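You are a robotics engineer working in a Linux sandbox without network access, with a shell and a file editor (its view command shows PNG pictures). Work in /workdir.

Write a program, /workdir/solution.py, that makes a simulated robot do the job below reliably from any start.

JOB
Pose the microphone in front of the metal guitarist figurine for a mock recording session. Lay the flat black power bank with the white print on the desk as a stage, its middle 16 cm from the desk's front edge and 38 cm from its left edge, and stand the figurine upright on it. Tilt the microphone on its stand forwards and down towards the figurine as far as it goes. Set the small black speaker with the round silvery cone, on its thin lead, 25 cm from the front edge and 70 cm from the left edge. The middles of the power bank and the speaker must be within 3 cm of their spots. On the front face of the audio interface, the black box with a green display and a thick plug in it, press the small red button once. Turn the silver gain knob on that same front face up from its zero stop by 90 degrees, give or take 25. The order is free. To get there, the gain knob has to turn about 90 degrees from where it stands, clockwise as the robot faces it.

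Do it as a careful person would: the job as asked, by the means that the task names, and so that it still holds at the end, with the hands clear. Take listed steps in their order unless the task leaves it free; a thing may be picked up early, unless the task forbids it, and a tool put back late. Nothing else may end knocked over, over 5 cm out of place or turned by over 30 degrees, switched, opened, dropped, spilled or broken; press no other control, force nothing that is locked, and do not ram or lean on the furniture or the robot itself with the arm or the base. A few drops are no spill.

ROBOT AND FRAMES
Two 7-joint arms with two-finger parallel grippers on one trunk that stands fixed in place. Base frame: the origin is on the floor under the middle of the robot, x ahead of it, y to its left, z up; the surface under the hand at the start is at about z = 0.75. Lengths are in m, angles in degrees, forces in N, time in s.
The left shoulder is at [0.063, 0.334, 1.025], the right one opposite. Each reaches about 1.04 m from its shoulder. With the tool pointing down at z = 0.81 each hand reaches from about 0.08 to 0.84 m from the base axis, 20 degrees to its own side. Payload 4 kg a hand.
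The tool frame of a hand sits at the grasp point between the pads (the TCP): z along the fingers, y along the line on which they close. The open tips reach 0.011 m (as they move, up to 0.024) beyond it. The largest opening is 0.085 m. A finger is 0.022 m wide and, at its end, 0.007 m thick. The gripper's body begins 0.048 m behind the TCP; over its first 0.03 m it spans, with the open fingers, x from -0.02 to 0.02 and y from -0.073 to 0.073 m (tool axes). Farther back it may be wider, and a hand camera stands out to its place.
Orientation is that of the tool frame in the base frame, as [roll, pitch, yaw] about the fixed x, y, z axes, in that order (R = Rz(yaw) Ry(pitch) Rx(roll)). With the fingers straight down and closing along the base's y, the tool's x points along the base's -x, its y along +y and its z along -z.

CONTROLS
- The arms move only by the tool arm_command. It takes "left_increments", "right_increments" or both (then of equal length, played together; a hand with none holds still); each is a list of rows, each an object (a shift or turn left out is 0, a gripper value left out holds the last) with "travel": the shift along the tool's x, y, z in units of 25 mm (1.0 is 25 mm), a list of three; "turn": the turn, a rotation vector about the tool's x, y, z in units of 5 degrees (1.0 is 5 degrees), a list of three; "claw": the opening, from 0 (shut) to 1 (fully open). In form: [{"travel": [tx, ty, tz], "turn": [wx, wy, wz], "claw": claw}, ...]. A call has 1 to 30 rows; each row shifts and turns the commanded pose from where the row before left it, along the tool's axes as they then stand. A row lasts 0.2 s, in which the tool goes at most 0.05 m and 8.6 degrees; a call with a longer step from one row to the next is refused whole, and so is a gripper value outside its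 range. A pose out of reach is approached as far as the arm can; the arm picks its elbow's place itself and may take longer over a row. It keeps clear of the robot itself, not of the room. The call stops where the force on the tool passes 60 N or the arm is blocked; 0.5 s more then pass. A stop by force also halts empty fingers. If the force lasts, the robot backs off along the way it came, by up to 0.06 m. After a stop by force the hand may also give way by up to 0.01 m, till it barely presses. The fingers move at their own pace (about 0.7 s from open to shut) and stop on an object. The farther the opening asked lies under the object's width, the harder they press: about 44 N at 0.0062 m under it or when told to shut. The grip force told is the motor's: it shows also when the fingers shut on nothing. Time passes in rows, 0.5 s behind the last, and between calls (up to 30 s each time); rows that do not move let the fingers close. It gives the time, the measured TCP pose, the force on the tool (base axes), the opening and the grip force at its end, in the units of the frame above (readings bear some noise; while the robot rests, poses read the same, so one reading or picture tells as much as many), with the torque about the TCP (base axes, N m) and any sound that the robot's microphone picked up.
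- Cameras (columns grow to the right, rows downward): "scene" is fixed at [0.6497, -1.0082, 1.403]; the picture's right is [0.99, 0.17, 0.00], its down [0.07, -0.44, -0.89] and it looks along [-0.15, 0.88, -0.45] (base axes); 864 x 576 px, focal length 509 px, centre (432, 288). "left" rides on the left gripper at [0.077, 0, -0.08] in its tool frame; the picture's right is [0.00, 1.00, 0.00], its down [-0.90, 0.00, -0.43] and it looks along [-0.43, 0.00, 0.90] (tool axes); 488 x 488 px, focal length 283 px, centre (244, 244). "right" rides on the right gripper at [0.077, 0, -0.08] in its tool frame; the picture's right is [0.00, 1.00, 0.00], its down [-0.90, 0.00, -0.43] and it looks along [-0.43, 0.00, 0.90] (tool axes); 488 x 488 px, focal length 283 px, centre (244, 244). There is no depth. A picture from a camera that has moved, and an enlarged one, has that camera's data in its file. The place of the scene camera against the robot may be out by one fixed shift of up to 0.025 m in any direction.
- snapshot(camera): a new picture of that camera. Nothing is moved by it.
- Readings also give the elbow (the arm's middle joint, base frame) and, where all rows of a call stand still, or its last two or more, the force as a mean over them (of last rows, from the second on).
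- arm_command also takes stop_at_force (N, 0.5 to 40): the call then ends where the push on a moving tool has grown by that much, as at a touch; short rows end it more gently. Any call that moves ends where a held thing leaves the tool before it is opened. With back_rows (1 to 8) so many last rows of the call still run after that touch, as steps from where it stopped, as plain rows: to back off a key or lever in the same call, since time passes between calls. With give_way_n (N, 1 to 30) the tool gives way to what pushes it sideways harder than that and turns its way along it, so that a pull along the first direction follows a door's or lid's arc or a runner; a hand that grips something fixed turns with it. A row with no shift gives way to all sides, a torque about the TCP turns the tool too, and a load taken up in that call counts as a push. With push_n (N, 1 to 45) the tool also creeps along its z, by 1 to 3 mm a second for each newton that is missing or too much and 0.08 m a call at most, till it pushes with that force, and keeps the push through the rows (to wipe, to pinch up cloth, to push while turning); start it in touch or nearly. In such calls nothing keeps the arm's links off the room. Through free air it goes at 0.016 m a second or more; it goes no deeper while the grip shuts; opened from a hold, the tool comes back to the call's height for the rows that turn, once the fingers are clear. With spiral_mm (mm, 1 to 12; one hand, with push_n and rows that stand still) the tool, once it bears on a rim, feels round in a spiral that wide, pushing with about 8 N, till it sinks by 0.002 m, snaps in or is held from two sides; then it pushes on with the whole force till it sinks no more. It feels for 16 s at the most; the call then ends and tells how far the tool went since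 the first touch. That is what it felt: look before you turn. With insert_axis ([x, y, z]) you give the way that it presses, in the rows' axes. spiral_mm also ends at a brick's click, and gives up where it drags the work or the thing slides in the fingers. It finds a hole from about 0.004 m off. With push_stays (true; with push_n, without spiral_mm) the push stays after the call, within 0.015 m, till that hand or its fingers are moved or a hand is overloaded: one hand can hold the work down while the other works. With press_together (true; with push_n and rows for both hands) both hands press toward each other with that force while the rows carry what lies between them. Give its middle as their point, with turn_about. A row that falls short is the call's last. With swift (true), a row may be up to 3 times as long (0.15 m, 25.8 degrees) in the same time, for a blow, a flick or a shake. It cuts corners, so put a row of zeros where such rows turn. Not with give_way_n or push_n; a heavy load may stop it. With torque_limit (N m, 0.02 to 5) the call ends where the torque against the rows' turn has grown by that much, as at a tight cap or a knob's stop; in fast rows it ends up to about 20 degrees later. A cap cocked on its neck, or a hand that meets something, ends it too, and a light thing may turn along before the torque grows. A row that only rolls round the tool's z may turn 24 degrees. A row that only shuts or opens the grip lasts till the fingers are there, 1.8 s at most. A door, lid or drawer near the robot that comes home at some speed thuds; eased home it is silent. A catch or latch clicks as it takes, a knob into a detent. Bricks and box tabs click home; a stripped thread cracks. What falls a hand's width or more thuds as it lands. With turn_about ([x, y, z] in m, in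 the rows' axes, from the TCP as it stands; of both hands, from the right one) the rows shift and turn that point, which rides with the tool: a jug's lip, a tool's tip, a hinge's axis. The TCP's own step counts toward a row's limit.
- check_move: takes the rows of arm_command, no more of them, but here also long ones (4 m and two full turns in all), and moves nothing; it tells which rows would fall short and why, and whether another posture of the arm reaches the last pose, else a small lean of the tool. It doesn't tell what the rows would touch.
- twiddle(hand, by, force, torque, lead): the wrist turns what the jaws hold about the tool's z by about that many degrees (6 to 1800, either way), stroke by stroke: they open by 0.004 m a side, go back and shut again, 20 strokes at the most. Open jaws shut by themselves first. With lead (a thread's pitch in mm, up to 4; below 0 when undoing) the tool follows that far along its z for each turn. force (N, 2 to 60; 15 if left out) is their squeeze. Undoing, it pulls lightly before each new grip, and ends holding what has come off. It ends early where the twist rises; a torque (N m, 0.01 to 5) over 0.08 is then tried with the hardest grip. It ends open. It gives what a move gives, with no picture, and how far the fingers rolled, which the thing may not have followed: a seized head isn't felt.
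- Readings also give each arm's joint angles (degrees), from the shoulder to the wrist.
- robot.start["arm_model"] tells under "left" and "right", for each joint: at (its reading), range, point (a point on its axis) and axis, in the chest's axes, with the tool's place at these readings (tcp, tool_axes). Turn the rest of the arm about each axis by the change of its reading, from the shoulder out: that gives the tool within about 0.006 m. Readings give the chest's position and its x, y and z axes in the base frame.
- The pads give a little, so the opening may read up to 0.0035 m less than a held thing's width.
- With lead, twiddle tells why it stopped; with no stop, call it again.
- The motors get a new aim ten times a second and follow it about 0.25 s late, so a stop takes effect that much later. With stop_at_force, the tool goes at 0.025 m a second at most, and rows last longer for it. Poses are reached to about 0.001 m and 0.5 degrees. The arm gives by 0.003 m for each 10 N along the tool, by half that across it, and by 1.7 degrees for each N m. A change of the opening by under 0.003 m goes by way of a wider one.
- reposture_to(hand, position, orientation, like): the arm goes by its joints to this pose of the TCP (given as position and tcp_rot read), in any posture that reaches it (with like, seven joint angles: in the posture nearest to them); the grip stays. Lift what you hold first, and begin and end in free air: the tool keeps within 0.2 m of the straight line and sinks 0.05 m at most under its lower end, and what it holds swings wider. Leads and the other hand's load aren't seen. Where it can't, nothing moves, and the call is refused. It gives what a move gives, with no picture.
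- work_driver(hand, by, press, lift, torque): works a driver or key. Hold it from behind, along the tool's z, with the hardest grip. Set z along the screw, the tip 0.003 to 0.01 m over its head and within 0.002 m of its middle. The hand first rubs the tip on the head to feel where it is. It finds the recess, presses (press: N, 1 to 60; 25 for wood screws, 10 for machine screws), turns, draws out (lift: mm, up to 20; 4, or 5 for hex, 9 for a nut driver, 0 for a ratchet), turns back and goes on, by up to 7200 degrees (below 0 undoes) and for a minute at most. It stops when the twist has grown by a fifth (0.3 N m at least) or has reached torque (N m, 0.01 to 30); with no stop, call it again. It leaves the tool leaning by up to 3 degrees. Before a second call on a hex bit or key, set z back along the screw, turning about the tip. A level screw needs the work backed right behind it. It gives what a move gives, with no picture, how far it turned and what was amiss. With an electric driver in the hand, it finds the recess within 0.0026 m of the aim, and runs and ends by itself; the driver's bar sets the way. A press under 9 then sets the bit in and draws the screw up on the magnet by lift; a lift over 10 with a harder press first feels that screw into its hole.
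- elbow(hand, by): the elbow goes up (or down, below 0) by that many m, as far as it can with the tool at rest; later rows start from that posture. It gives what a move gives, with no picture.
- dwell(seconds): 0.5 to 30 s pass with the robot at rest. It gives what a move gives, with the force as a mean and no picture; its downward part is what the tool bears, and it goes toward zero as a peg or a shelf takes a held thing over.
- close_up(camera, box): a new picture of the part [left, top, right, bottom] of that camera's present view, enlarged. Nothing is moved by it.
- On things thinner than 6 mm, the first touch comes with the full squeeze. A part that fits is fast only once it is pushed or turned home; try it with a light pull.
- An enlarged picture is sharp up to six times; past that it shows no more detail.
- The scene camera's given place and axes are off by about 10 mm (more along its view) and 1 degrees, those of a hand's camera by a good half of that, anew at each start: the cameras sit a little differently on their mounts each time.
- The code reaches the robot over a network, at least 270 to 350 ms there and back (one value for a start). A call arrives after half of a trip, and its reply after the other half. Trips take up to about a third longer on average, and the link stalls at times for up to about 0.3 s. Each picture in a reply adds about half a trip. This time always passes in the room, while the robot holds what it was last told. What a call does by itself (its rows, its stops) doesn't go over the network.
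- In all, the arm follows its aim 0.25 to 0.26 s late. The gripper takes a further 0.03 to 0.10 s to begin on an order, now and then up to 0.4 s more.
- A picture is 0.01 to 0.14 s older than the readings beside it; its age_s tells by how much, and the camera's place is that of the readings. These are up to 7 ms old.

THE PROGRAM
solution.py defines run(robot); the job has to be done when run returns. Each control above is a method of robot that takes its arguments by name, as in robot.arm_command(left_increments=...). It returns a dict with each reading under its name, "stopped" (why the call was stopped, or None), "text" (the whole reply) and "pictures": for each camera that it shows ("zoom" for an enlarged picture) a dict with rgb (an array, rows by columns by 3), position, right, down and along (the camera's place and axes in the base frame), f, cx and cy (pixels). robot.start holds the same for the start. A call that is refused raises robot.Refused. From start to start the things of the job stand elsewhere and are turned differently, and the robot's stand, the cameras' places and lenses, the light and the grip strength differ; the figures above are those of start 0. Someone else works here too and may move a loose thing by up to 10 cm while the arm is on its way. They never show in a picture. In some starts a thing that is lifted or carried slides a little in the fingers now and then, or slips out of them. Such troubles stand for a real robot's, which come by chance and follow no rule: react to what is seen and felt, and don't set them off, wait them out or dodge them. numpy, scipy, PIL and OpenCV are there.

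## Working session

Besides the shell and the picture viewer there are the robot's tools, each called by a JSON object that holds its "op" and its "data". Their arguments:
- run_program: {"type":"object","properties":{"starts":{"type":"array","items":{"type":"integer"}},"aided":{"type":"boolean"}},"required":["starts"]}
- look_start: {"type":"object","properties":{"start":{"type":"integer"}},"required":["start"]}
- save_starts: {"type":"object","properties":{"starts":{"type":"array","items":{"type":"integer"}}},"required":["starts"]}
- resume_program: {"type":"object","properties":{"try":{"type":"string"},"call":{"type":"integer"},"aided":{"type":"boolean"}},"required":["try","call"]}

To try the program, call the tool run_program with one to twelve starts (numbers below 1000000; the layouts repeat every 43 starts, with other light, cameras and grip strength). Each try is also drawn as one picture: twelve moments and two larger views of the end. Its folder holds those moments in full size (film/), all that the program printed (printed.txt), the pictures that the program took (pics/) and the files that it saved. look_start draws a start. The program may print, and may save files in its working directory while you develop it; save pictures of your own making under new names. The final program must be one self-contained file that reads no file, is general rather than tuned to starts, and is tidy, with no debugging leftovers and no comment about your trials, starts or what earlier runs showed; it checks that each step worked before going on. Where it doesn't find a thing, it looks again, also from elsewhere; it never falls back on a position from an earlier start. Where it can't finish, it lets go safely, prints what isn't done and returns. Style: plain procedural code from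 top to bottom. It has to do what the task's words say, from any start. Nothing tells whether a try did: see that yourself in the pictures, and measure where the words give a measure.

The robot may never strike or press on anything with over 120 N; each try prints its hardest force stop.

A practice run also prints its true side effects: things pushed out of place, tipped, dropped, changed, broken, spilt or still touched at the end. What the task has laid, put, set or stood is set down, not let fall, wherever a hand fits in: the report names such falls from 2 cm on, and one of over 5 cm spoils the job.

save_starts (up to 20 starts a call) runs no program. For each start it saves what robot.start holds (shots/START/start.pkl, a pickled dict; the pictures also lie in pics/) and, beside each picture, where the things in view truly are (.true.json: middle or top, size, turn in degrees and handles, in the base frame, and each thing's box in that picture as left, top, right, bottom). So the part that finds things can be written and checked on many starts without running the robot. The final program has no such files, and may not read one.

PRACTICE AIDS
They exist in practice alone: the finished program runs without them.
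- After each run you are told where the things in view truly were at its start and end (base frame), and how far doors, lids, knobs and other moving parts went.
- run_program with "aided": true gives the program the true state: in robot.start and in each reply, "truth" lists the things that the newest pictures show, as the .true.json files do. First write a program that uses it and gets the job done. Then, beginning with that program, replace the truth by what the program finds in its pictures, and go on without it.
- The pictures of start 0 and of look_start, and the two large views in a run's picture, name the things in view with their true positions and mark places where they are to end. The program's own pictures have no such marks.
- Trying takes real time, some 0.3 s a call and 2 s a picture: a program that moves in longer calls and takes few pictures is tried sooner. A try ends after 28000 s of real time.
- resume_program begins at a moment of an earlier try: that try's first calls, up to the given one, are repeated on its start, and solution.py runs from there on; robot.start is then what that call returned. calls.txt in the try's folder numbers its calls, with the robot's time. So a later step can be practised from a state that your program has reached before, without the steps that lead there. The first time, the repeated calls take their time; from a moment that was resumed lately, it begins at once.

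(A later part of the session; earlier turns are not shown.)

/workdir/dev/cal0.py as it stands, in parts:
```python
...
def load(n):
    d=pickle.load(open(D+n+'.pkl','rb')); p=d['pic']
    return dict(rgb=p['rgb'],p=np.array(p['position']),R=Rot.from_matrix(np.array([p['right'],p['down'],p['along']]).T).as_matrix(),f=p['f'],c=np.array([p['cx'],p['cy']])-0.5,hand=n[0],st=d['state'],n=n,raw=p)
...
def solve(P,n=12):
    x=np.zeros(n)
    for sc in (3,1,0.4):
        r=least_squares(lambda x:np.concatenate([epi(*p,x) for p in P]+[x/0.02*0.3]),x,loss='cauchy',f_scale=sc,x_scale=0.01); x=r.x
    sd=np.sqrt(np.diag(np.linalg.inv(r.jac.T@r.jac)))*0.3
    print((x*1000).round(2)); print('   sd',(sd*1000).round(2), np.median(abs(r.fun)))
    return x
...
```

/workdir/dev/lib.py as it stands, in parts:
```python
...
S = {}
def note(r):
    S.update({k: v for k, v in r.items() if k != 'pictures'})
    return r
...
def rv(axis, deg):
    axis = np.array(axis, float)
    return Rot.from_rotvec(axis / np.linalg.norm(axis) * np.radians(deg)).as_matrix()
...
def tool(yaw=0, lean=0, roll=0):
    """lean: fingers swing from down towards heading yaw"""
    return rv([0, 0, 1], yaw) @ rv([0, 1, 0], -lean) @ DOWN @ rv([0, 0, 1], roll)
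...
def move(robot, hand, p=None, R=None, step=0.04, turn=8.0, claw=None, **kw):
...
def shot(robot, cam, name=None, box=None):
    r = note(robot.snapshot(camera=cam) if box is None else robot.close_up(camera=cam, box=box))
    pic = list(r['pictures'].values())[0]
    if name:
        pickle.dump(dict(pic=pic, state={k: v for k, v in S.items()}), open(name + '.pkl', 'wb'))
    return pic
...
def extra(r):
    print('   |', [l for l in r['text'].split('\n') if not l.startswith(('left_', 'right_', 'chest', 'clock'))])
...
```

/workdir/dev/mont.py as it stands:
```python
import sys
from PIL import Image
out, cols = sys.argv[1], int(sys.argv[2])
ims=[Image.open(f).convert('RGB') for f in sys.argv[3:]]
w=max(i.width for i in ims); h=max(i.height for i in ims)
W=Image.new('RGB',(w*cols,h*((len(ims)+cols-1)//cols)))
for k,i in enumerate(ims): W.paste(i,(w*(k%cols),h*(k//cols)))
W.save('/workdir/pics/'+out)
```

View /workdir/pics/b.png

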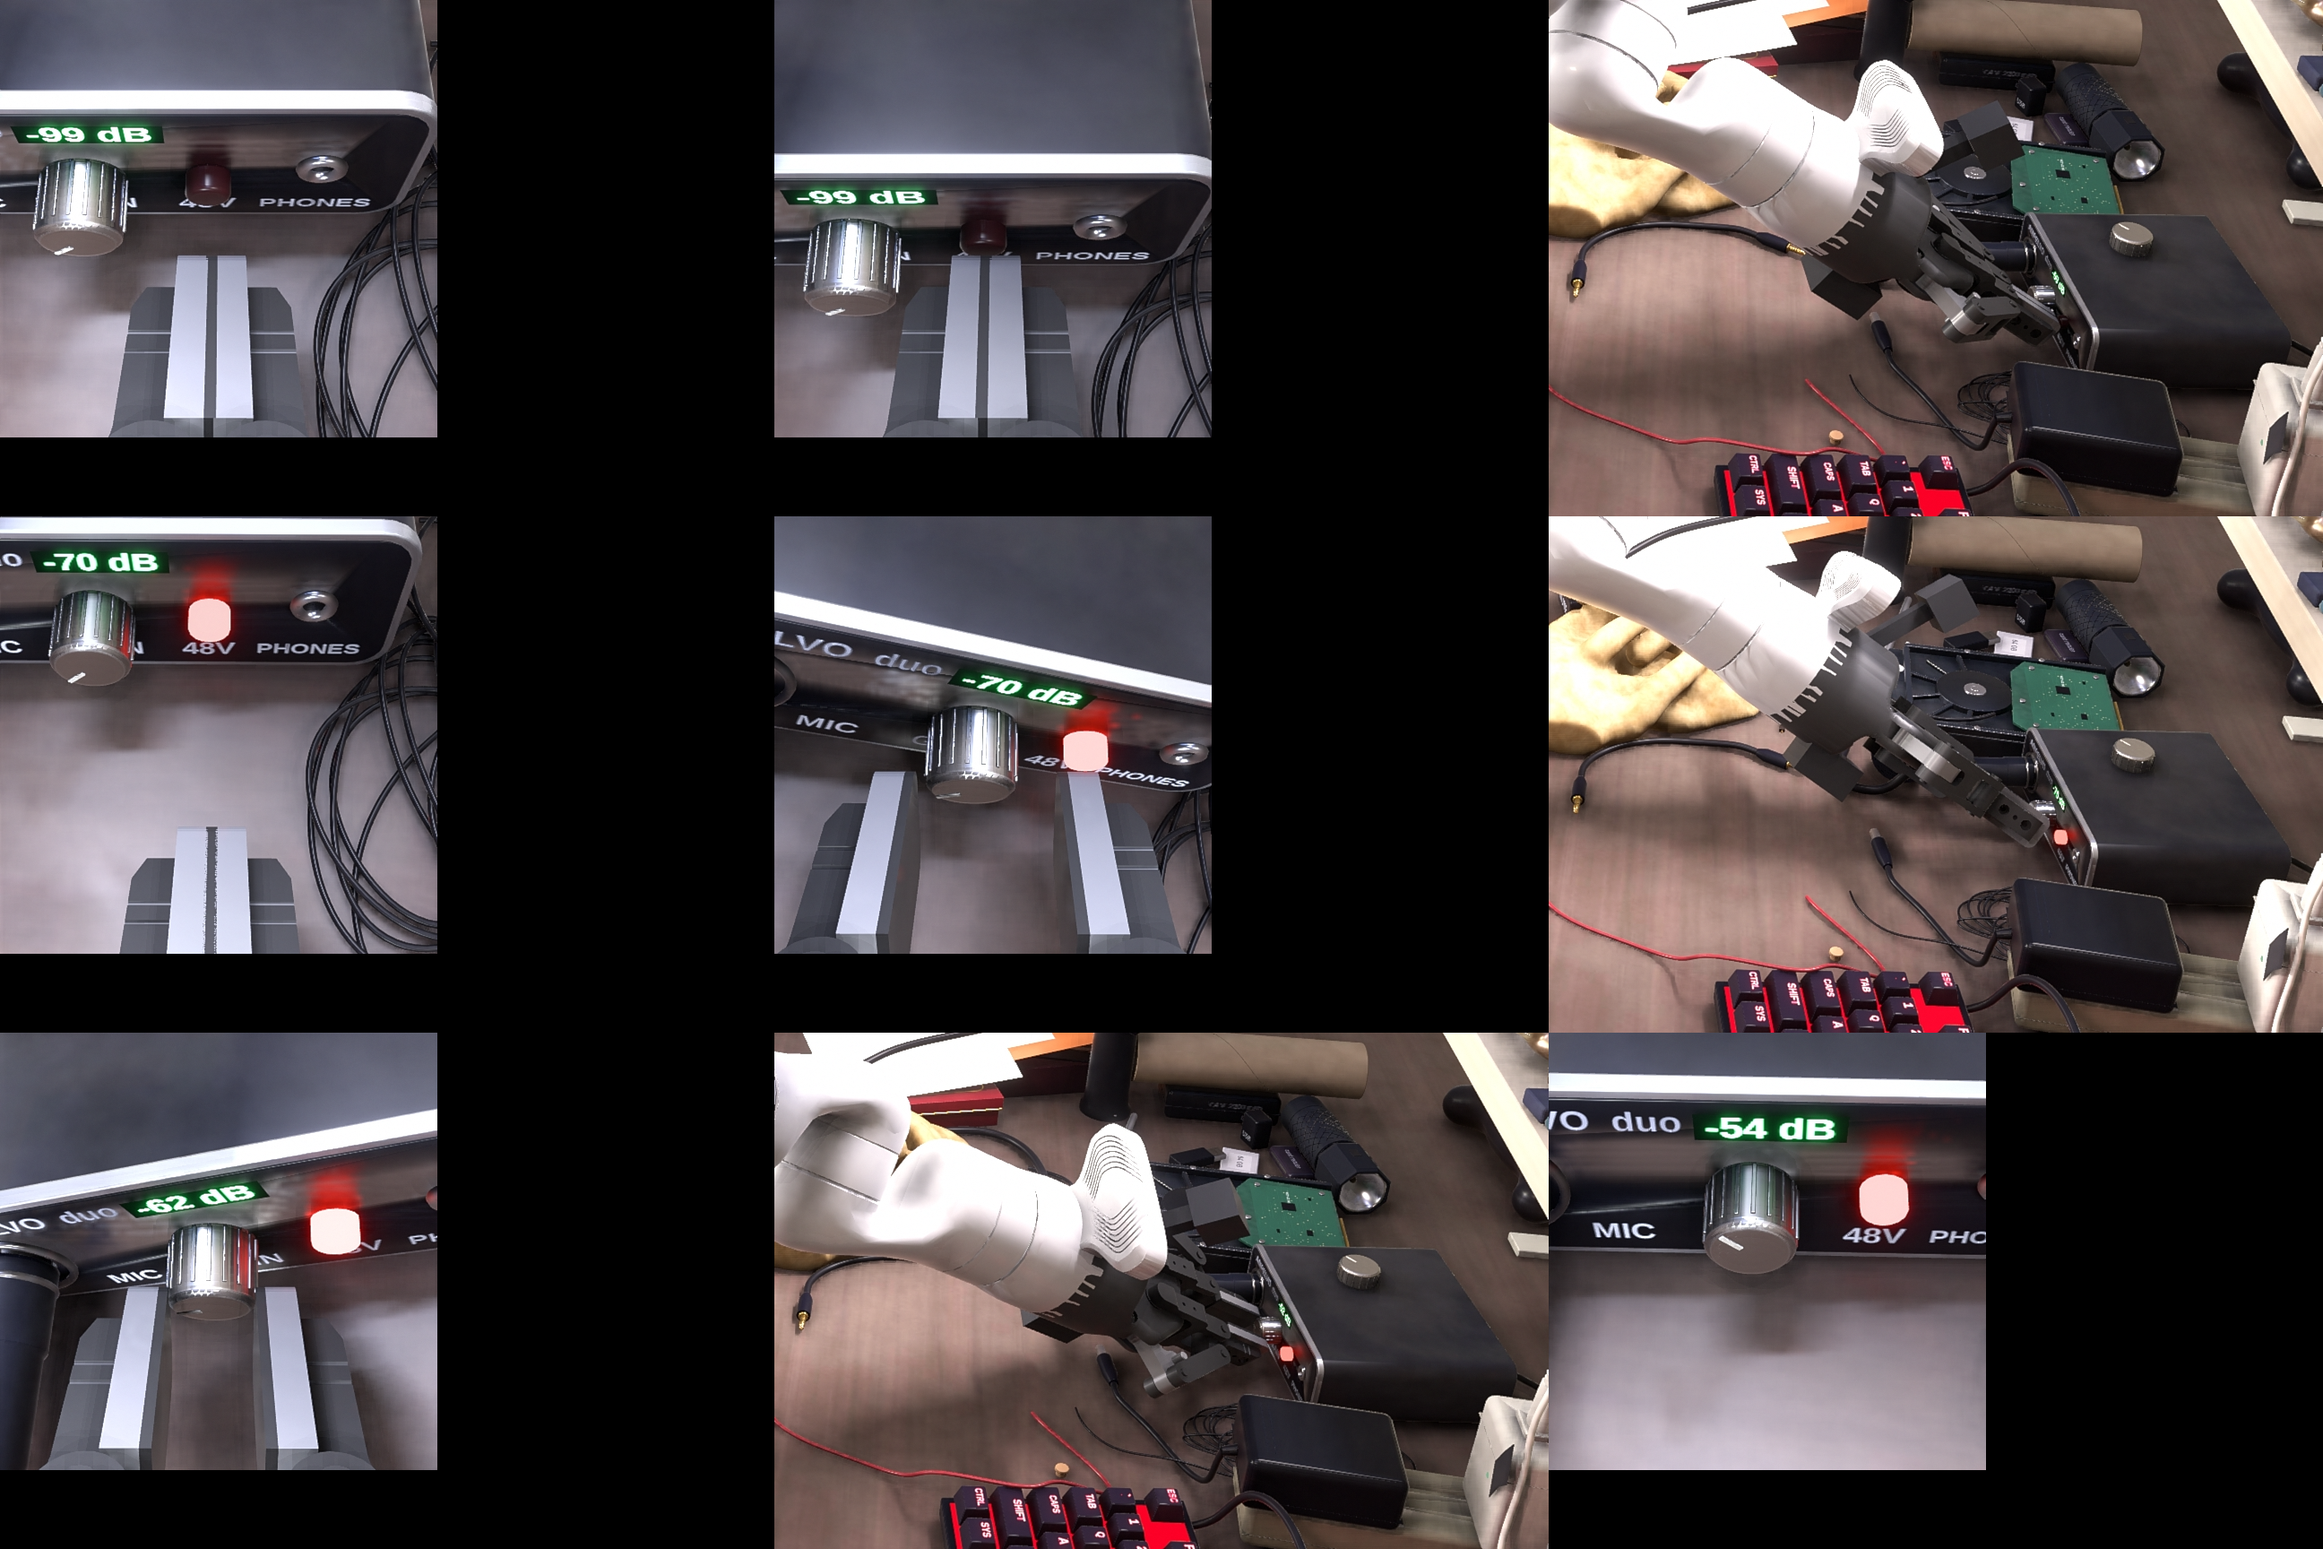

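```bash
cd /workdir; cat > dev/e4.py <<'EOF'
def run(robot):
    note(robot.start)
    T = {t['name']: t for t in S['truth']}
    f = np.array(T['guitarist figurine']['centre']); pv = np.array(T['microphone']['pivot'])
    move(robot, 'right', [0.5, -0.45, 1.1], tool(0, 25, 180))
    move(robot, 'left', pv + [-0.25, 0.12, 0.10], tool(-20, 100, 180))
    shot(robot, 'left', 'm0')
    move(robot, 'left', pv + [-0.25, -0.17, 0.10], tool(20, 100, 180))
    shot(robot, 'left', 'm1')
    move(robot, 'left', pv + [-0.15, -0.045, 0.19], tool(17.5, 70, 180))
    shot(robot, 'left', 'm2')
    move(robot, 'left', [0.5, 0.1, 1.2], tool(0, 25, 180))
    move(robot, 'left', [0.4, 0.35, 1.2], tool(0, 25, 180))
    for i, roll in enumerate((180, 270, 90, 20)):
        move(robot, 'right', [f[0], f[1], 0.99], tool(0, 0, 180 if roll == 90 else roll))
        move(robot, 'right', [f[0], f[1], 0.99], tool(0, 0, roll))
        shot(robot, 'right', 'f%d' % i, box=[144, 100, 344, 300])
    shot(robot, 'scene', 'fs', box=[300, 295, 450, 400])
    print(S['truth'])
EOF
cat dev/lib.py dev/e4.py > solution.py
```

```text
(no output)
```

{"op": "resume_program", "data": {"try": "003_start0", "call": 16, "aided": true}}

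```text
start 0: the program ran to its end; ended at 70 s after 22 calls; force stops 0; side effects: none; picture: runs/005_start0/film.png
truly, at the start (base frame, m): power bank middle [0.405, -0.089, 0.76], turned -90.0 degrees; desk front strip top [0.405, -0.35, 0.75], turned -90.0 degrees; guitarist figurine middle [0.363, -0.19, 0.839], turned 5.0 degrees; microphone middle [0.806, 0.145, 1.135], turned to -20.0 degrees (shut -25.0, open 25.0); gain knob middle [0.891, -0.153, 0.774], turned to 0.0 degrees (shut 0.0, open 270.0); small speaker middle [0.639, -0.478, 0.758], turned -139.0 degrees
truly, at the end (base frame, m): power bank middle [0.405, -0.089, 0.76], turned -90.0 degrees; desk front strip top [0.405, -0.35, 0.75], turned -90.0 degrees; guitarist figurine middle [0.363, -0.19, 0.839], turned 5.0 degrees; microphone middle [0.806, 0.145, 1.135], turned to -20.0 degrees (shut -25.0, open 25.0); gain knob middle [0.891, -0.153, 0.774], turned to 0.0 degrees (shut 0.0, open 270.0); small speaker middle [0.639, -0.478, 0.758], turned -139.0 degrees; jack plug middle [0.61, -0.158, 0.755], turned -91.0 degrees; plush toy middle [0.631, -0.022, 0.771]; patch cable middle [0.657, -0.098, 0.753]; mute box middle [0.601, 0.074, 0.764], turned -74.0 degrees; red wire middle [0.713, -0.288, 0.762]; left control key middle [0.715, -0.335, 0.775], slid to -0.0 (shut 0.0, open 0.004); system key middle [0.717, -0.359, 0.775], slid to -0.0 (shut 0.0, open 0.004)
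truly, parts that move: microphone turns from -25 (shut) to 25 (open) degrees: -20 at the start, -20 to -20 on the way, -20 at the end; gain knob turns from 0 (shut) to 270 (open) degrees: 0 at the start, 0 to 0 on the way, 0 at the end; head thumb screw turns from 0 (shut) to 180 (open) degrees: 0 at the start, 0 to 0 on the way, 0 at the end; microphone pole slides from 0 (shut) to 60 (open) mm: -0 at the start, -0 to -0 on the way, -0 at the end; mute button slides from 0 (shut) to 3 (open) mm: -0 at the start, -0 to -0 on the way, -0 at the end; space key slides from 0 (shut) to 4 (open) mm: -0 at the start, -0 to -0 on the way, -0 at the end; left alt key slides from 0 (shut) to 4 (open) mm: -0 at the start, -0 to -0 on the way, -0 at the end; system key slides from 0 (shut) to 4 (open) mm: -0 at the start, -0 to -0 on the way, -0 at the end
8.0] None []
t=68.7 right -> [ 0.3629 -0.1897  0.9902] err [-0.1  0.3  0.2] 0.3 F [1.3, 0.2, -0.5] T [0.01, 0.01, -0.02] w 0.0849 q [40.0, 7.3, 17.4, 110.0, -2.5, 63.3, 138.6] None []
[{'name': 'power bank', 'centre': [0.405, -0.089, 0.76], 'size': [0.066, 0.1, 0.02], 'yaw': -90.0, 'tilt': 0, 'foot_top_z': [0.75, 0.77]}, {'name': 'desk front strip', 'top': [0.405, -0.35, 0.75], 'size': [1.2, 0.25], 'yaw': -90.0}, {'name': 'guitarist figurine', 'centre': [0.363, -0.19, 0.839], 'size': [0.104, 0.069, 0.177], 'yaw': 5.0, 'tilt': 0, 'foot_top_z': [0.75, 0.927]}, {'name': 'microphone', 'centre': [0.806, 0.145, 1.135], 'handles': [[0.808, 0.146, 1.134]], 'moves': 'turns', 'axis': [0.3, -0.95, 0.0], 'pivot': [0.82, 0.149, 1.058], 'now': -20.0, 'shut_open': [-25.0, 25.0]}, {'name': 'gain knob', 'centre': [0.891, -0.153, 0.774], 'handles': [[0.89, -0.153, 0.774]], 'moves': 'turns', 'axis': [0.99, 0.16, 0.0], 'pivot': [0.897, -0.152, 0.774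], 'now': 0.0, 'shut_open': [0.0, 270.0]}, {'name': 'small speaker', 'centre': [0.639, -0.478, 0.758], 'size': [0.044, 0.031, 0.016], 'yaw': -139.0, 'tilt': 0, 'foot_top_z': [0.75, 0.766]}, {'name': 'jack plug', 'centre': [0.61, -0.158, 0.755], 'size': [0.036, 0.009, 0.009], 'yaw': -91.0, 'tilt': 1, 'foot_top_z': [0.75, 0.759]}, {'name': 'plush toy', 'centre': [0.631, -0.022, 0.771], 'corners': [[0.723, -0.029, 0.761], [0.683, 0.057, 0.765], [0.54, -0.06, 0.769], [0.575, -0.11, 0.771]], 'top_z': 0.811}, {'name': 'patch cable', 'centre': [0.657, -0.098, 0.753], 'corners': [[0.723, -0.089, 0.755], [0.715, -0.085, 0.755], [0.613, -0.121, 0.754], [0.611, -0.14, 0.755]], 'top_z': 0.755}, {'name': 'mute button', 'centre': [0.596, 0.065, 0.781], 'handles': [[0.596, 0.065, 0.783]], 'moves': 'slides', 'axis': [0.0, 0.0, -1.0], 'now': -0.0, 'shut_open': [0.0, 0.003]}, {'name': 'mute box', 'centre': [0.601, 0.074, 0.764], 'size': [0.05, 0.045, 0.028], 'yaw': -74.0, 'tilt': 0, 'foot_top_z': [0.75, 0.778]}, {'name': 'red wire', 'centre': [0.713, -0.288, 0.762], 'corners': [[0.788, -0.295, 0.758], [0.751, -0.226, 0.751], [0.596, -0.249, 0.751], [0.611, -0.268, 0.751]], 'top_z': 0.784}, {'name': 'left control key', 'centre': [0.715, -0.335, 0.775], 'handles': [[0.714, -0.335, 0.781]], 'moves': 'slides', 'axis': [0.0, 0.0, -1.0], 'now': -0.0, 'shut_open': [0.0, 0.004]}, {'name': 'system key', 'centre': [0.717, -0.359, 0.775], 'handles': [[0.717, -0.359, 0.781]], 'moves': 'slides', 'axis': [0.0, 0.0, -1.0], 'now': -0.0, 'shut_open': [0.0, 0.004]}]
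```

```bash
cd /workdir/runs/005_start0; grep -v "^\[{" printed.txt | cut -c1-260; cd pics; ls *.png; python3 - <<'EOF'
import pickle
from PIL import Image
for n in ['m0','m1','m2','f0','f1','f2','f3','fs']:
    Image.fromarray(pickle.load(open('../'+n+'.pkl','rb'))['pic']['rgb']).save('/tmp/'+n+'.png')
EOF
python3 /workdir/dev/mont.py b.png 4 /tmp/f[0-3].png /tmp/m?.png
```

```text
t=29.2 right -> [ 0.4956 -0.4491  1.0984] err [-4.4  0.9 -1.6] 0.22 F [0.1, -0.6, 0.4] T [0.04, -0.04, 0.01] w 0.0849 q [35.1, 2.3, 59.9, 101.0, -14.7, 55.4, 30.3] None []
t=36.0 left -> [0.5699 0.268  1.1585] err [-0.1 -1.   0.5] 0.38 F [0.2, 0.1, 0.1] T [-0.04, 0.01, 0.01] w 0.0852 q [-152.5, -33.2, -120.7, 144.2, 35.1, -105.5, -33.3] None []
t=39.1 left -> [0.572  0.2449 1.1593] err [  2.  265.9   1.3] 36.92 F [0.1, 0.2, -0.1] T [-0.03, 0.02, -0.05] w 0.0852 q [-130.9, -59.1, -86.7, 145.0, 19.4, -111.5, -69.2] None []
t=43.6 left -> [0.6693 0.1027 1.2458] err [-0.7 -1.3 -2.2] 0.18 F [0.2, -0.6, -0.5] T [-0.01, 0.02, -0.02] w 0.0852 q [-106.7, -28.0, -127.1, 80.0, 45.0, 39.5, -76.5] None []
t=46.5 left -> [0.5003 0.0991 1.2033] err [ 0.3 -0.9  3.3] 0.48 F [-0.4, -0.6, 1.0] T [-0.02, -0.02, 0.01] w 0.0852 q [-123.0, -11.6, -148.5, 71.3, 5.2, 75.9, -27.2] None []
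t=48.8 left -> [0.3992 0.3536 1.1984] err [-0.8  3.6 -1.6] 0.41 F [-0.5, -1.2, -0.6] T [0.06, 0.0, 0.01] w 0.0852 q [-127.6, 18.4, -139.7, 94.3, 16.9, 75.6, -11.8] None []
t=51.4 right -> [ 0.3629 -0.1906  0.9927] err [-0.1 -0.6  2.7] 0.1 F [-0.2, 0.6, 0.1] T [0.03, 0.0, -0.03] w 0.0849 q [58.6, 7.5, 38.7, 110.4, -5.2, 63.9, -17.9] None []
t=52.4 right -> [ 0.3632 -0.1898  0.9899] err [ 0.2  0.2 -0.1] 0.41 F [0.9, 0.1, 1.2] T [-0.02, 0.02, -0.01] w 0.0849 q [58.3, 7.8, 38.6, 110.7, -5.6, 63.3, -17.1] None []
t=56.3 right -> [ 0.364  -0.1919  0.9885] err [ 1.  -1.9 -1.5] 0.22 F [0.3, -1.5, 0.1] T [0.0, 0.02, -0.02] w 0.0849 q [67.8, 8.9, 50.3, 111.1, -7.8, 63.3, -104.5] None []
t=57.3 right -> [ 0.3625 -0.1897  0.9893] err [-0.5  0.3 -0.7] 0.14 F [-0.4, -0.5, 0.0] T [0.0, -0.01, 0.04] w 0.0849 q [68.2, 8.7, 50.2, 111.1, -7.5, 63.5, -105.1] None []
t=61.2 right -> [ 0.3622 -0.1896  0.9912] err [-0.8  0.4  1.2] 0.57 F [-0.5, -0.2, 0.2] T [-0.06, 0.02, 0.01] w 0.0849 q [56.3, 7.5, 35.2, 110.5, -4.2, 63.5, -19.1] None []
t=64.4 right -> [ 0.3639 -0.1902  0.9895] err [ 0.9 -0.2 -0.5] 0.36 F [0.3, 0.5, 0.4] T [-0.02, -0.01, 0.01] w 0.0849 q [47.9, 7.6, 26.9, 110.1, -4.1, 63.4, 70.6] None []
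t=67.6 right -> [ 0.3627 -0.1894  0.9909] err [-0.3  0.6  0.9] 0.24 F [0.6, 0.5, -0.6] T [0.01, 0.0, -0.02] w 0.0849 q [40.2, 6.9, 17.4, 110.2, -2.3, 63.0, 138.0] None []
t=68.7 right -> [ 0.3629 -0.1897  0.9902] err [-0.1  0.3  0.2] 0.3 F [1.3, 0.2, -0.5] T [0.01, 0.01, -0.02] w 0.0849 q [40.0, 7.3, 17.4, 110.0, -2.5, 63.3, 138.6] None []
021_right.png
025_left.png
027_left.png
030_left.png
036_zoom.png
040_zoom.png
044_zoom.png
047_zoom.png
048_zoom.png
```

View /workdir/pics/b.png

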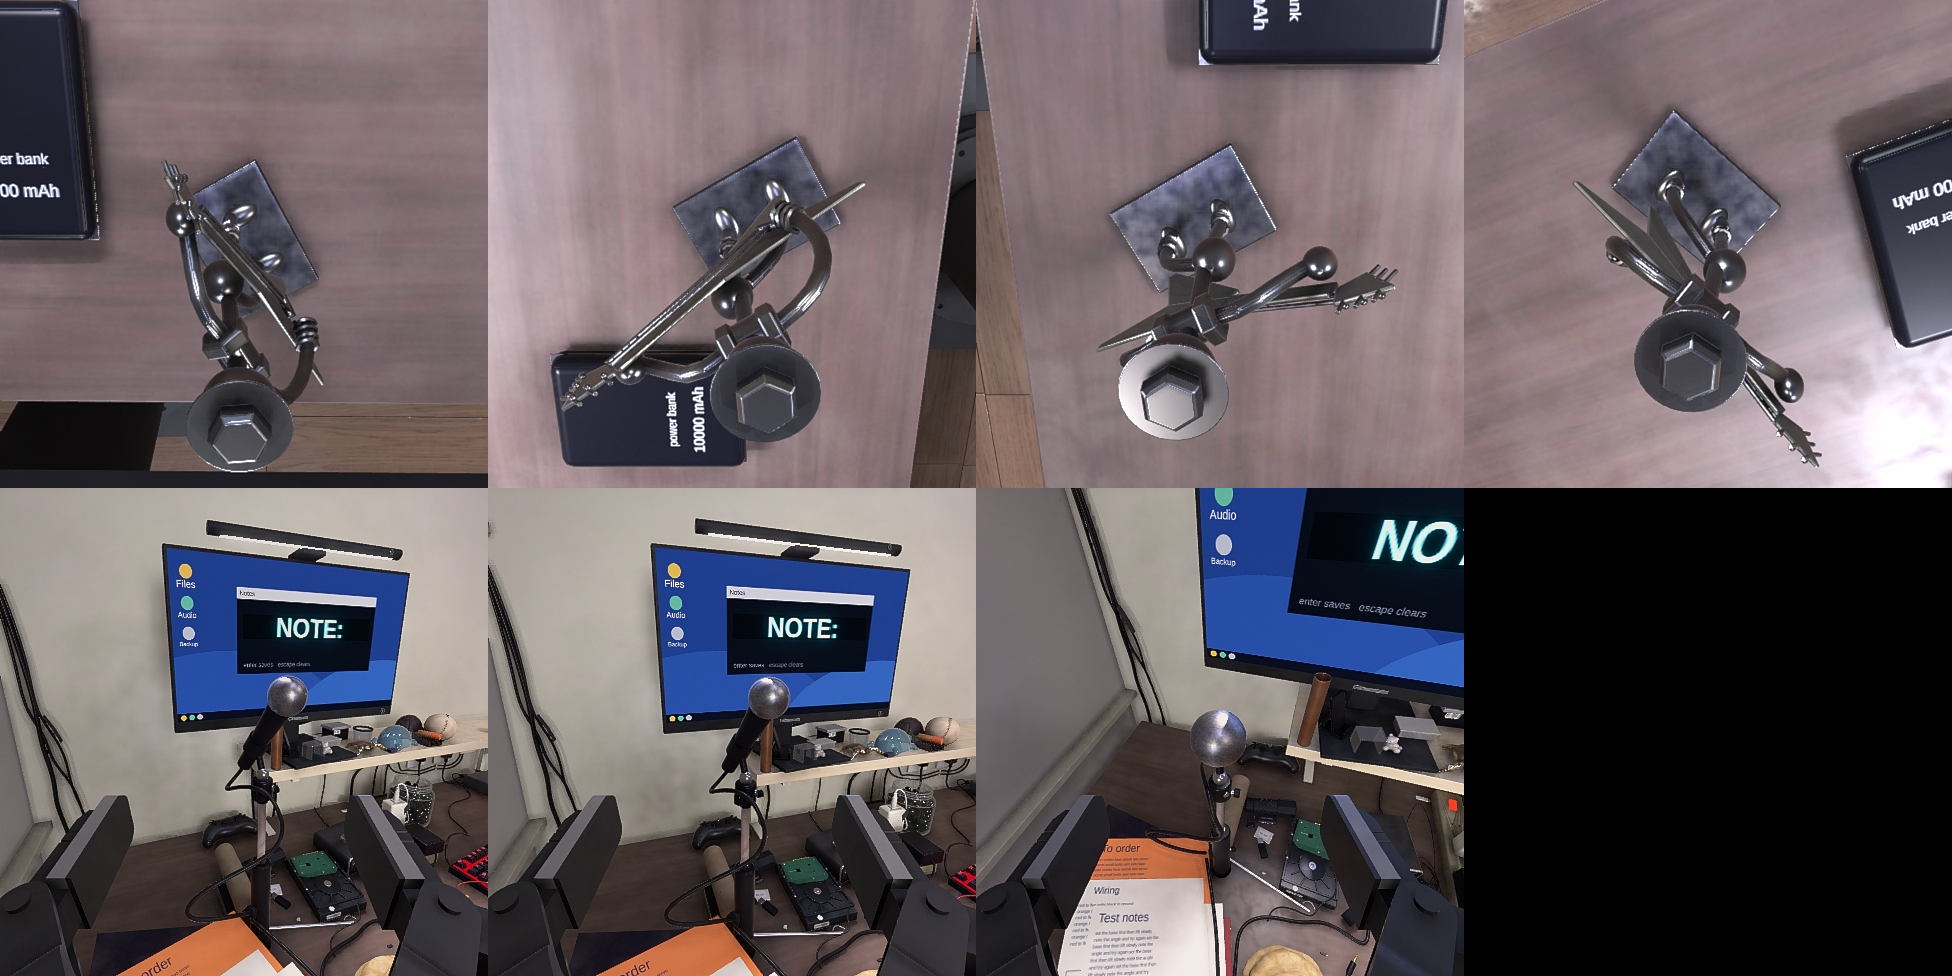

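```bash
cd /workdir; cat > dev/tri.py <<'EOF'
import pickle, numpy as np, cv2, json
from scipy.spatial.transform import Rotation as Rot
np.set_printoptions(suppress=True,linewidth=200,precision=4)
X=np.load('/workdir/dev/x0.npy')
def load(fn,hand):
    d=pickle.load(open('/workdir/runs/'+fn+'.pkl','rb')); p=d['pic']
    x=X[:6] if hand=='l' else X[6:12] if hand=='r' else np.zeros(6)
    R=Rot.from_matrix(np.array([p['right'],p['down'],p['along']]).T).as_matrix()
    return dict(rgb=p['rgb'],p=np.array(p['position'])+R@x[:3],R=R@Rot.from_rotvec(x[3:]).as_matrix(),f=p['f'],c=np.array([p['cx'],p['cy']])-0.5,st=d['state'])
def ray(v,uv):
    d=v['R']@np.r_[(np.array(uv)-v['c'])/v['f'],1]; return d/np.linalg.norm(d)
def proj(v,P):
    q=(np.array(P)-v['p'])@v['R']; return q[...,:2]/q[...,2:]*v['f']+v['c']
def tri(obs):
    A=np.zeros((3,3));b=np.zeros(3)
    for v,uv in obs:
        d=ray(v,uv); M=np.eye(3)-np.outer(d,d); A+=M;b+=M@v['p']
    P=np.linalg.solve(A,b); return P,[np.linalg.norm(proj(v,P)-uv).round(1).item() for v,uv in obs]
def onz(v,uv,z):
    d=ray(v,uv); return v['p']+d*(z-v['p'][2])/d[2]
EOF
cat > /tmp/t.py <<'EOF'
import sys; sys.path.insert(0,'/workdir/dev')
from tri import *
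F=[load('005_start0/f%d'%i,'r') for i in range(4)]
def T(name,*uv):
    P,e=tri([(F[i],(u[0]-488*i,u[1])) for i,u in enumerate(uv) if u]); print(name,P,e); return P
h=T('brim',(240,425),(765,392),(1173,392),(1690,360))
for v,w in zip(F,(105,110,110,113)): print(w/v['f']*((h-v['p'])@v['R'])[2])
T('hat top',(241,440),(766,404),(1171,403),(1690,367))
T('hip',(223,280),(733,298),(1214,259),(1725,271))
T('hand',(181,219),(628,369),(1320,264),(1787,385))
T('headstock',(165,161),(561,409),(1396,272),(1818,466))
T('guitar tip',(324,385),(865,184),(1098,349),(1574,182))
for i,pts in enumerate([[(254,159),(319,278),(194,192)],[(797,137),(673,206),(843,220)],[(1231,144),(1109,214),(1277,228),(1158,292)],[(1674,110),(1612,187),(1781,207)]]):
    for u in pts: print(i,onz(F[i],(u[0]-488*i,u[1]),0.753))
M=[load('005_start0/m%d'%i,'l') for i in range(3)]
b,e=tri([(M[0],(288,206)),(M[1],(281,209)),(M[2],(242,249))]); print(b,e)
for v,w in zip(M,(40,42,56)): print(w/v['f']*((b-v['p'])@v['R'])[2])
print(tri([(M[0],(262,288)),(M[1],(259,290)),(M[2],(245,287))]))
print(tri([(M[0],(262,440)),(M[2],(245,387))]))
print('shelf corner',tri([(M[0],(266,289)),(M[2],(311,262))]))
EOF
python3 /tmp/t.py
```

```text
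brim [ 0.3537 -0.1892  0.9179] [0.8, 0.1, 0.6, 0.7]
0.027711690583992383
0.028194308217430363
0.028229658465198027
0.02842683697280612
hat top [ 0.3533 -0.1892  0.9236] [3.1, 1.6, 1.9, 2.9]
hip [ 0.3628 -0.1816  0.8335] [1.2, 1.3, 0.7, 0.2]
hand [ 0.3961 -0.1711  0.8702] [1.3, 2.6, 0.6, 2.4]
headstock [ 0.4156 -0.1682  0.8894] [4.7, 3.9, 5.4, 4.4]
guitar tip [ 0.3158 -0.2219  0.8262] [2.1, 0.7, 2.4, 0.2]
0 [ 0.3915 -0.1935  0.753 ]
0 [ 0.3346 -0.2261  0.753 ]
0 [ 0.3763 -0.1658  0.753 ]
1 [ 0.3341 -0.2263  0.753 ]
1 [ 0.3907 -0.1952  0.753 ]
1 [ 0.311  -0.1884  0.753 ]
2 [ 0.3694 -0.1542  0.753 ]
2 [ 0.3122 -0.1861  0.753 ]
2 [ 0.3913 -0.1928  0.753 ]
2 [ 0.3336 -0.2252  0.753 ]
3 [ 0.3118 -0.1862  0.753 ]
3 [ 0.3337 -0.2253  0.753 ]
3 [ 0.369  -0.1546  0.753 ]
[0.7792 0.1365 1.1744] [0.6, 0.7, 0.3]
0.046623540148041744
0.04726744115070693
0.046334955423625514
(array([0.8236, 0.1476, 1.0555]), [1.2, 1.5, 1.7])
(array([0.7978, 0.1463, 0.7998]), [5.8, 5.1])
shelf corner (array([0.9625, 0.0762, 0.9793]), [1.1, 1.3])
```

```bash
cd /workdir; cat > dev/e5.py <<'EOF'
def tt(*names):
    for t in S['truth']:
        if any(n in t['name'] for n in names): print('   T', {k: v for k, v in t.items() if k in ('name', 'centre', 'yaw', 'tilt', 'now', 'pivot', 'foot_top_z')})
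def run(robot):
    note(robot.start)
    T = {t['name']: t for t in S['truth']}
    pv = np.array(T['microphone']['pivot']); b = np.array(T['power bank']['centre'])
    move(robot, 'right', [0.45, -0.45, 1.15], tool(0, 0, 180))
    ball = np.array([0.7792, 0.1365, 1.1744]); ax = np.array([0.3, -0.954, 0])
    def tcp(deg):
        R = tool(17.5, 45 + deg * 0.4, 90)
        return pv + rv(ax, deg) @ (ball - pv) + R[:, 2] * 0.008 - np.sign(R[2, 1]) * R[:, 1] * 0.019, R
    p, R = tcp(-6)
    move(robot, 'left', p - R[:, 2] * 0.08, R)
    move(robot, 'left', p, R, step=0.02)
    shot(robot, 'scene', box=[460, 80, 700, 340])
    shot(robot, 'left')
    for d in [-2, 0, 2, 4, 10, 20, 30, 40, 43, 44, 45, 46, 47, 48, 49, 50, 51, 52]:
        r = move(robot, 'left', *tcp(d), step=0.004); extra(r); tt('microphone', 'stand')
        if np.linalg.norm(S['left_contact_force']) > 15: break
    shot(robot, 'scene', box=[460, 80, 700, 340])
    p, R = tcp(40)
    move(robot, 'left', p, R, step=0.01)
    move(robot, 'left', p - R[:, 2] * 0.08, R)
    shot(robot, 'scene', box=[460, 80, 700, 340]); tt('microphone', 'stand')
    R = tool(0, 0, 180)
    move(robot, 'left', [b[0], b[1], 1.05], R)
    move(robot, 'left', [b[0], b[1], 0.95], R)
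    shot(robot, 'scene', box=[260, 200, 500, 400])
    shot(robot, 'left')
EOF
cat dev/lib.py dev/e5.py > solution.py
```

```text
(no output)
```

{"op": "resume_program", "data": {"try": "003_start0", "call": 16, "aided": true}}

```text
start 0: the program ran to its end; ended at 54 s after 17 calls; force stops 0; side effects: none; picture: runs/006_start0/film.png
truly, at the start (base frame, m): power bank middle [0.405, -0.089, 0.76], turned -90.0 degrees; desk front strip top [0.405, -0.35, 0.75], turned -90.0 degrees; guitarist figurine middle [0.363, -0.19, 0.839], turned 5.0 degrees; microphone middle [0.806, 0.145, 1.135], turned to -20.0 degrees (shut -25.0, open 25.0); gain knob middle [0.891, -0.153, 0.774], turned to 0.0 degrees (shut 0.0, open 270.0); small speaker middle [0.639, -0.478, 0.758], turned -139.0 degrees
truly, at the end (base frame, m): power bank middle [0.405, -0.089, 0.76], turned -90.0 degrees; desk front strip top [0.405, -0.35, 0.75], turned -90.0 degrees; guitarist figurine middle [0.363, -0.19, 0.839], turned 5.0 degrees; microphone middle [0.759, 0.13, 1.104], turned to 24.2 degrees (shut -25.0, open 25.0); gain knob middle [0.891, -0.153, 0.774], turned to 0.0 degrees (shut 0.0, open 270.0); small speaker middle [0.639, -0.478, 0.758], turned -139.0 degrees; jack plug middle [0.61, -0.158, 0.755], turned -91.0 degrees; plush toy middle [0.631, -0.022, 0.771]; mute button middle [0.596, 0.065, 0.781], slid to -0.0 (shut 0.0, open 0.003); mute box middle [0.601, 0.074, 0.764], turned -74.0 degrees; patch cable middle [0.657, -0.098, 0.753]; mute box lead middle [0.693, 0.117, 0.816]; jack plug middle [0.74, -0.097, 0.755], turned -25.0 degrees; microphone cable middle [0.741, -0.002, 0.755]; white test notes sheet middle [0.646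, 0.196, 0.802], its own corners [[0.54, 0.268, 0.806], [0.614, 0.074, 0.778], [0.753, 0.126, 0.785], [0.677, 0.316, 0.836]], 100% lying open; red wire middle [0.713, -0.288, 0.762]
truly, parts that move: microphone turns from -25 (shut) to 25 (open) degrees: -20 at the start, -20 to 24.2 on the way, 24.2 at the end; gain knob turns from 0 (shut) to 270 (open) degrees: 0 at the start, 0 to 0 on the way, 0 at the end; head thumb screw turns from 0 (shut) to 180 (open) degrees: 0 at the start, 0 to 0 on the way, 0 at the end; microphone pole slides from 0 (shut) to 60 (open) mm: -0 at the start, -0 to -0 on the way, 0 at the end; pole thumb screw turns from 0 (shut) to 180 (open) degrees: 0 at the start, 0 to 0 on the way, 0 at the end; mute button slides from 0 (shut) to 3 (open) mm: -0 at the start, -0 to -0 on the way, -0 at the end
  T {'name': 'microphone', 'centre': [0.806, 0.145, 1.135], 'pivot': [0.82, 0.149, 1.058], 'now': -20.0}
   T {'name': 'microphone lead', 'centre': [0.806, 0.189, 0.959]}
   T {'name': 'microphone pole', 'centre': [0.819, 0.15, 0.952], 'now': -0.0}
   T {'name': 'phone stand', 'centre': [1.012, 0.004, 1.036], 'yaw': -118.0, 'tilt': 0, 'foot_top_z': [1.003, 1.069]}
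t=40.0 left -> [0.7712 0.1347 1.1549] err [3.  1.7 1.3] 0.41 F [7.1, 0.1, 1.8] T [-0.02, 0.16, -0.03] w 0.0852 q [28.5, 36.4, 1.7, 52.2, 34.7, 60.5, -143.8] None []
   | ["left joints allow a turn about the tool's z of: [330.0, -70.0]"]
   T {'name': 'microphone', 'centre': [0.806, 0.145, 1.135], 'pivot': [0.82, 0.149, 1.058], 'now': -20.0}
   T {'name': 'microphone lead', 'centre': [0.806, 0.189, 0.959]}
   T {'name': 'microphone pole', 'centre': [0.819, 0.15, 0.952], 'now': -0.0}
   T {'name': 'phone stand', 'centre': [1.012, 0.004, 1.036], 'yaw': -118.0, 'tilt': 0, 'foot_top_z': [1.003, 1.069]}
t=41.2 left -> [0.7688 0.1351 1.1559] err [4.2 3.2 4.1] 0.3 F [15.8, 2.5, 5.9] T [-0.05, 0.47, -0.05] w 0.0855 q [28.8, 35.3, 2.1, 54.7, 35.4, 58.5, -145.2] None []
   | ["left joints allow a turn about the tool's z of: [330.0, -30.0]"]
   T {'name': 'microphone', 'centre': [0.806, 0.145, 1.135], 'pivot': [0.82, 0.149, 1.058], 'now': -19.6}
   T {'name': 'microphone lead', 'centre': [0.806, 0.189, 0.959]}
   T {'name': 'microphone pole', 'centre': [0.819, 0.15, 0.952], 'now': -0.0}
   T {'name': 'phone stand', 'centre': [1.012, 0.004, 1.036], 'yaw': -118.0, 'tilt': 0, 'foot_top_z': [1.003, 1.069]}
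t=44.5 left -> [0.7121 0.1162 1.1123] err [-3.1 -0.2 13.1] 2.07 F [1.6, 4.8, 22.3] T [0.0, -0.51, 0.07] w 0.0855 q [64.9, 34.4, 45.7, 87.4, 45.5, 30.1, -176.0] None []
t=46.6 left -> [0.6466 0.0925 1.1224] err [ -1.9  -2.8 -15.6] 2.01 F [0.3, -0.5, 1.0] T [0.02, 0.0, 0.01] w 0.0853 q [78.3, 31.1, 54.9, 91.2, 36.0, 34.9, -166.8] None []
   T {'name': 'microphone', 'centre': [0.759, 0.13, 1.104], 'pivot': [0.82, 0.149, 1.058], 'now': 24.2}
   T {'name': 'microphone lead', 'centre': [0.813, 0.192, 0.968]}
   T {'name': 'microphone pole', 'centre': [0.819, 0.15, 0.952], 'now': 0.0}
t=51.8 left -> [ 0.4028 -0.0911  1.0486] err [-2.2 -2.1 -1.4] 0.42 F [0.0, 0.2, 0.0] T [0.02, -0.02, 0.01] w 0.0853 q [53.1, 33.1, 4.5, 60.3, -2.3, 86.9, -49.4] None []
t=53.2 left -> [ 0.407  -0.0894  0.9487] err [ 2.  -0.4 -1.3] 0.1 F [-0.1, 0.5, 0.0] T [0.04, 0.01, -0.01] w 0.0853 q [52.4, 36.1, 3.9, 73.7, -2.5, 70.3, -48.3] None []
```

```bash
cd /workdir/runs/006_start0; grep -v "^\[{" printed.txt | grep -v "lead\|pole\|phone stand\|allow"| cut -c1-260; cd pics; python3 /workdir/dev/mont.py b.png 3 *zoom.png *left.png
```

```text
t=29.8 right -> [ 0.4465 -0.4493  1.1485] err [-3.5  0.7 -1.5] 0.36 F [-1.2, -0.9, 0.1] T [0.0, -0.01, 0.01] w 0.0849 q [12.4, 13.6, 40.7, 74.7, -9.0, 94.6, 27.0] None []
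t=33.2 left -> [0.7305 0.1216 1.2188] err [-0.7  0.2  0.4] 0.37 F [0.3, 0.1, -0.6] T [-0.01, 0.04, 0.03] w 0.0852 q [29.1, 34.5, -1.5, 41.6, 31.7, 74.6, -138.0] None []
t=35.1 left -> [0.7841 0.1365 1.16  ] err [ 1.2 -1.1  0.5] 0.44 F [-0.5, 0.3, 0.5] T [-0.01, 0.01, 0.05] w 0.0852 q [25.8, 40.2, -0.6, 42.4, 31.2, 66.9, -138.0] None []
t=37.6 left -> [0.7748 0.1357 1.1565] err [-0.6  0.4 -0.3] 0.51 F [-0.1, 0.1, 0.1] T [-0.01, 0.03, 0.0] w 0.0852 q [26.7, 37.7, 0.1, 48.3, 32.3, 63.2, -141.0] None []
   T {'name': 'microphone', 'centre': [0.806, 0.145, 1.135], 'pivot': [0.82, 0.149, 1.058], 'now': -20.0}
t=38.7 left -> [0.7715 0.1347 1.1559] err [-0.3  0.5  0.6] 0.41 F [0.8, -0.4, -0.2] T [0.0, -0.04, 0.05] w 0.0852 q [27.8, 37.1, 1.1, 50.2, 33.6, 62.2, -142.9] None []
   T {'name': 'microphone', 'centre': [0.806, 0.145, 1.135], 'pivot': [0.82, 0.149, 1.058], 'now': -20.0}
t=40.0 left -> [0.7712 0.1347 1.1549] err [3.  1.7 1.3] 0.41 F [7.1, 0.1, 1.8] T [-0.02, 0.16, -0.03] w 0.0852 q [28.5, 36.4, 1.7, 52.2, 34.7, 60.5, -143.8] None []
   T {'name': 'microphone', 'centre': [0.806, 0.145, 1.135], 'pivot': [0.82, 0.149, 1.058], 'now': -20.0}
t=41.2 left -> [0.7688 0.1351 1.1559] err [4.2 3.2 4.1] 0.3 F [15.8, 2.5, 5.9] T [-0.05, 0.47, -0.05] w 0.0855 q [28.8, 35.3, 2.1, 54.7, 35.4, 58.5, -145.2] None []
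   T {'name': 'microphone', 'centre': [0.806, 0.145, 1.135], 'pivot': [0.82, 0.149, 1.058], 'now': -19.6}
t=44.5 left -> [0.7121 0.1162 1.1123] err [-3.1 -0.2 13.1] 2.07 F [1.6, 4.8, 22.3] T [0.0, -0.51, 0.07] w 0.0855 q [64.9, 34.4, 45.7, 87.4, 45.5, 30.1, -176.0] None []
t=46.6 left -> [0.6466 0.0925 1.1224] err [ -1.9  -2.8 -15.6] 2.01 F [0.3, -0.5, 1.0] T [0.02, 0.0, 0.01] w 0.0853 q [78.3, 31.1, 54.9, 91.2, 36.0, 34.9, -166.8] None []
   T {'name': 'microphone', 'centre': [0.759, 0.13, 1.104], 'pivot': [0.82, 0.149, 1.058], 'now': 24.2}
t=51.8 left -> [ 0.4028 -0.0911  1.0486] err [-2.2 -2.1 -1.4] 0.42 F [0.0, 0.2, 0.0] T [0.02, -0.02, 0.01] w 0.0853 q [53.1, 33.1, 4.5, 60.3, -2.3, 86.9, -49.4] None []
t=53.2 left -> [ 0.407  -0.0894  0.9487] err [ 2.  -0.4 -1.3] 0.1 F [-0.1, 0.5, 0.0] T [0.04, 0.01, -0.01] w 0.0853 q [52.4, 36.1, 3.9, 73.7, -2.5, 70.3, -48.3] None []
```

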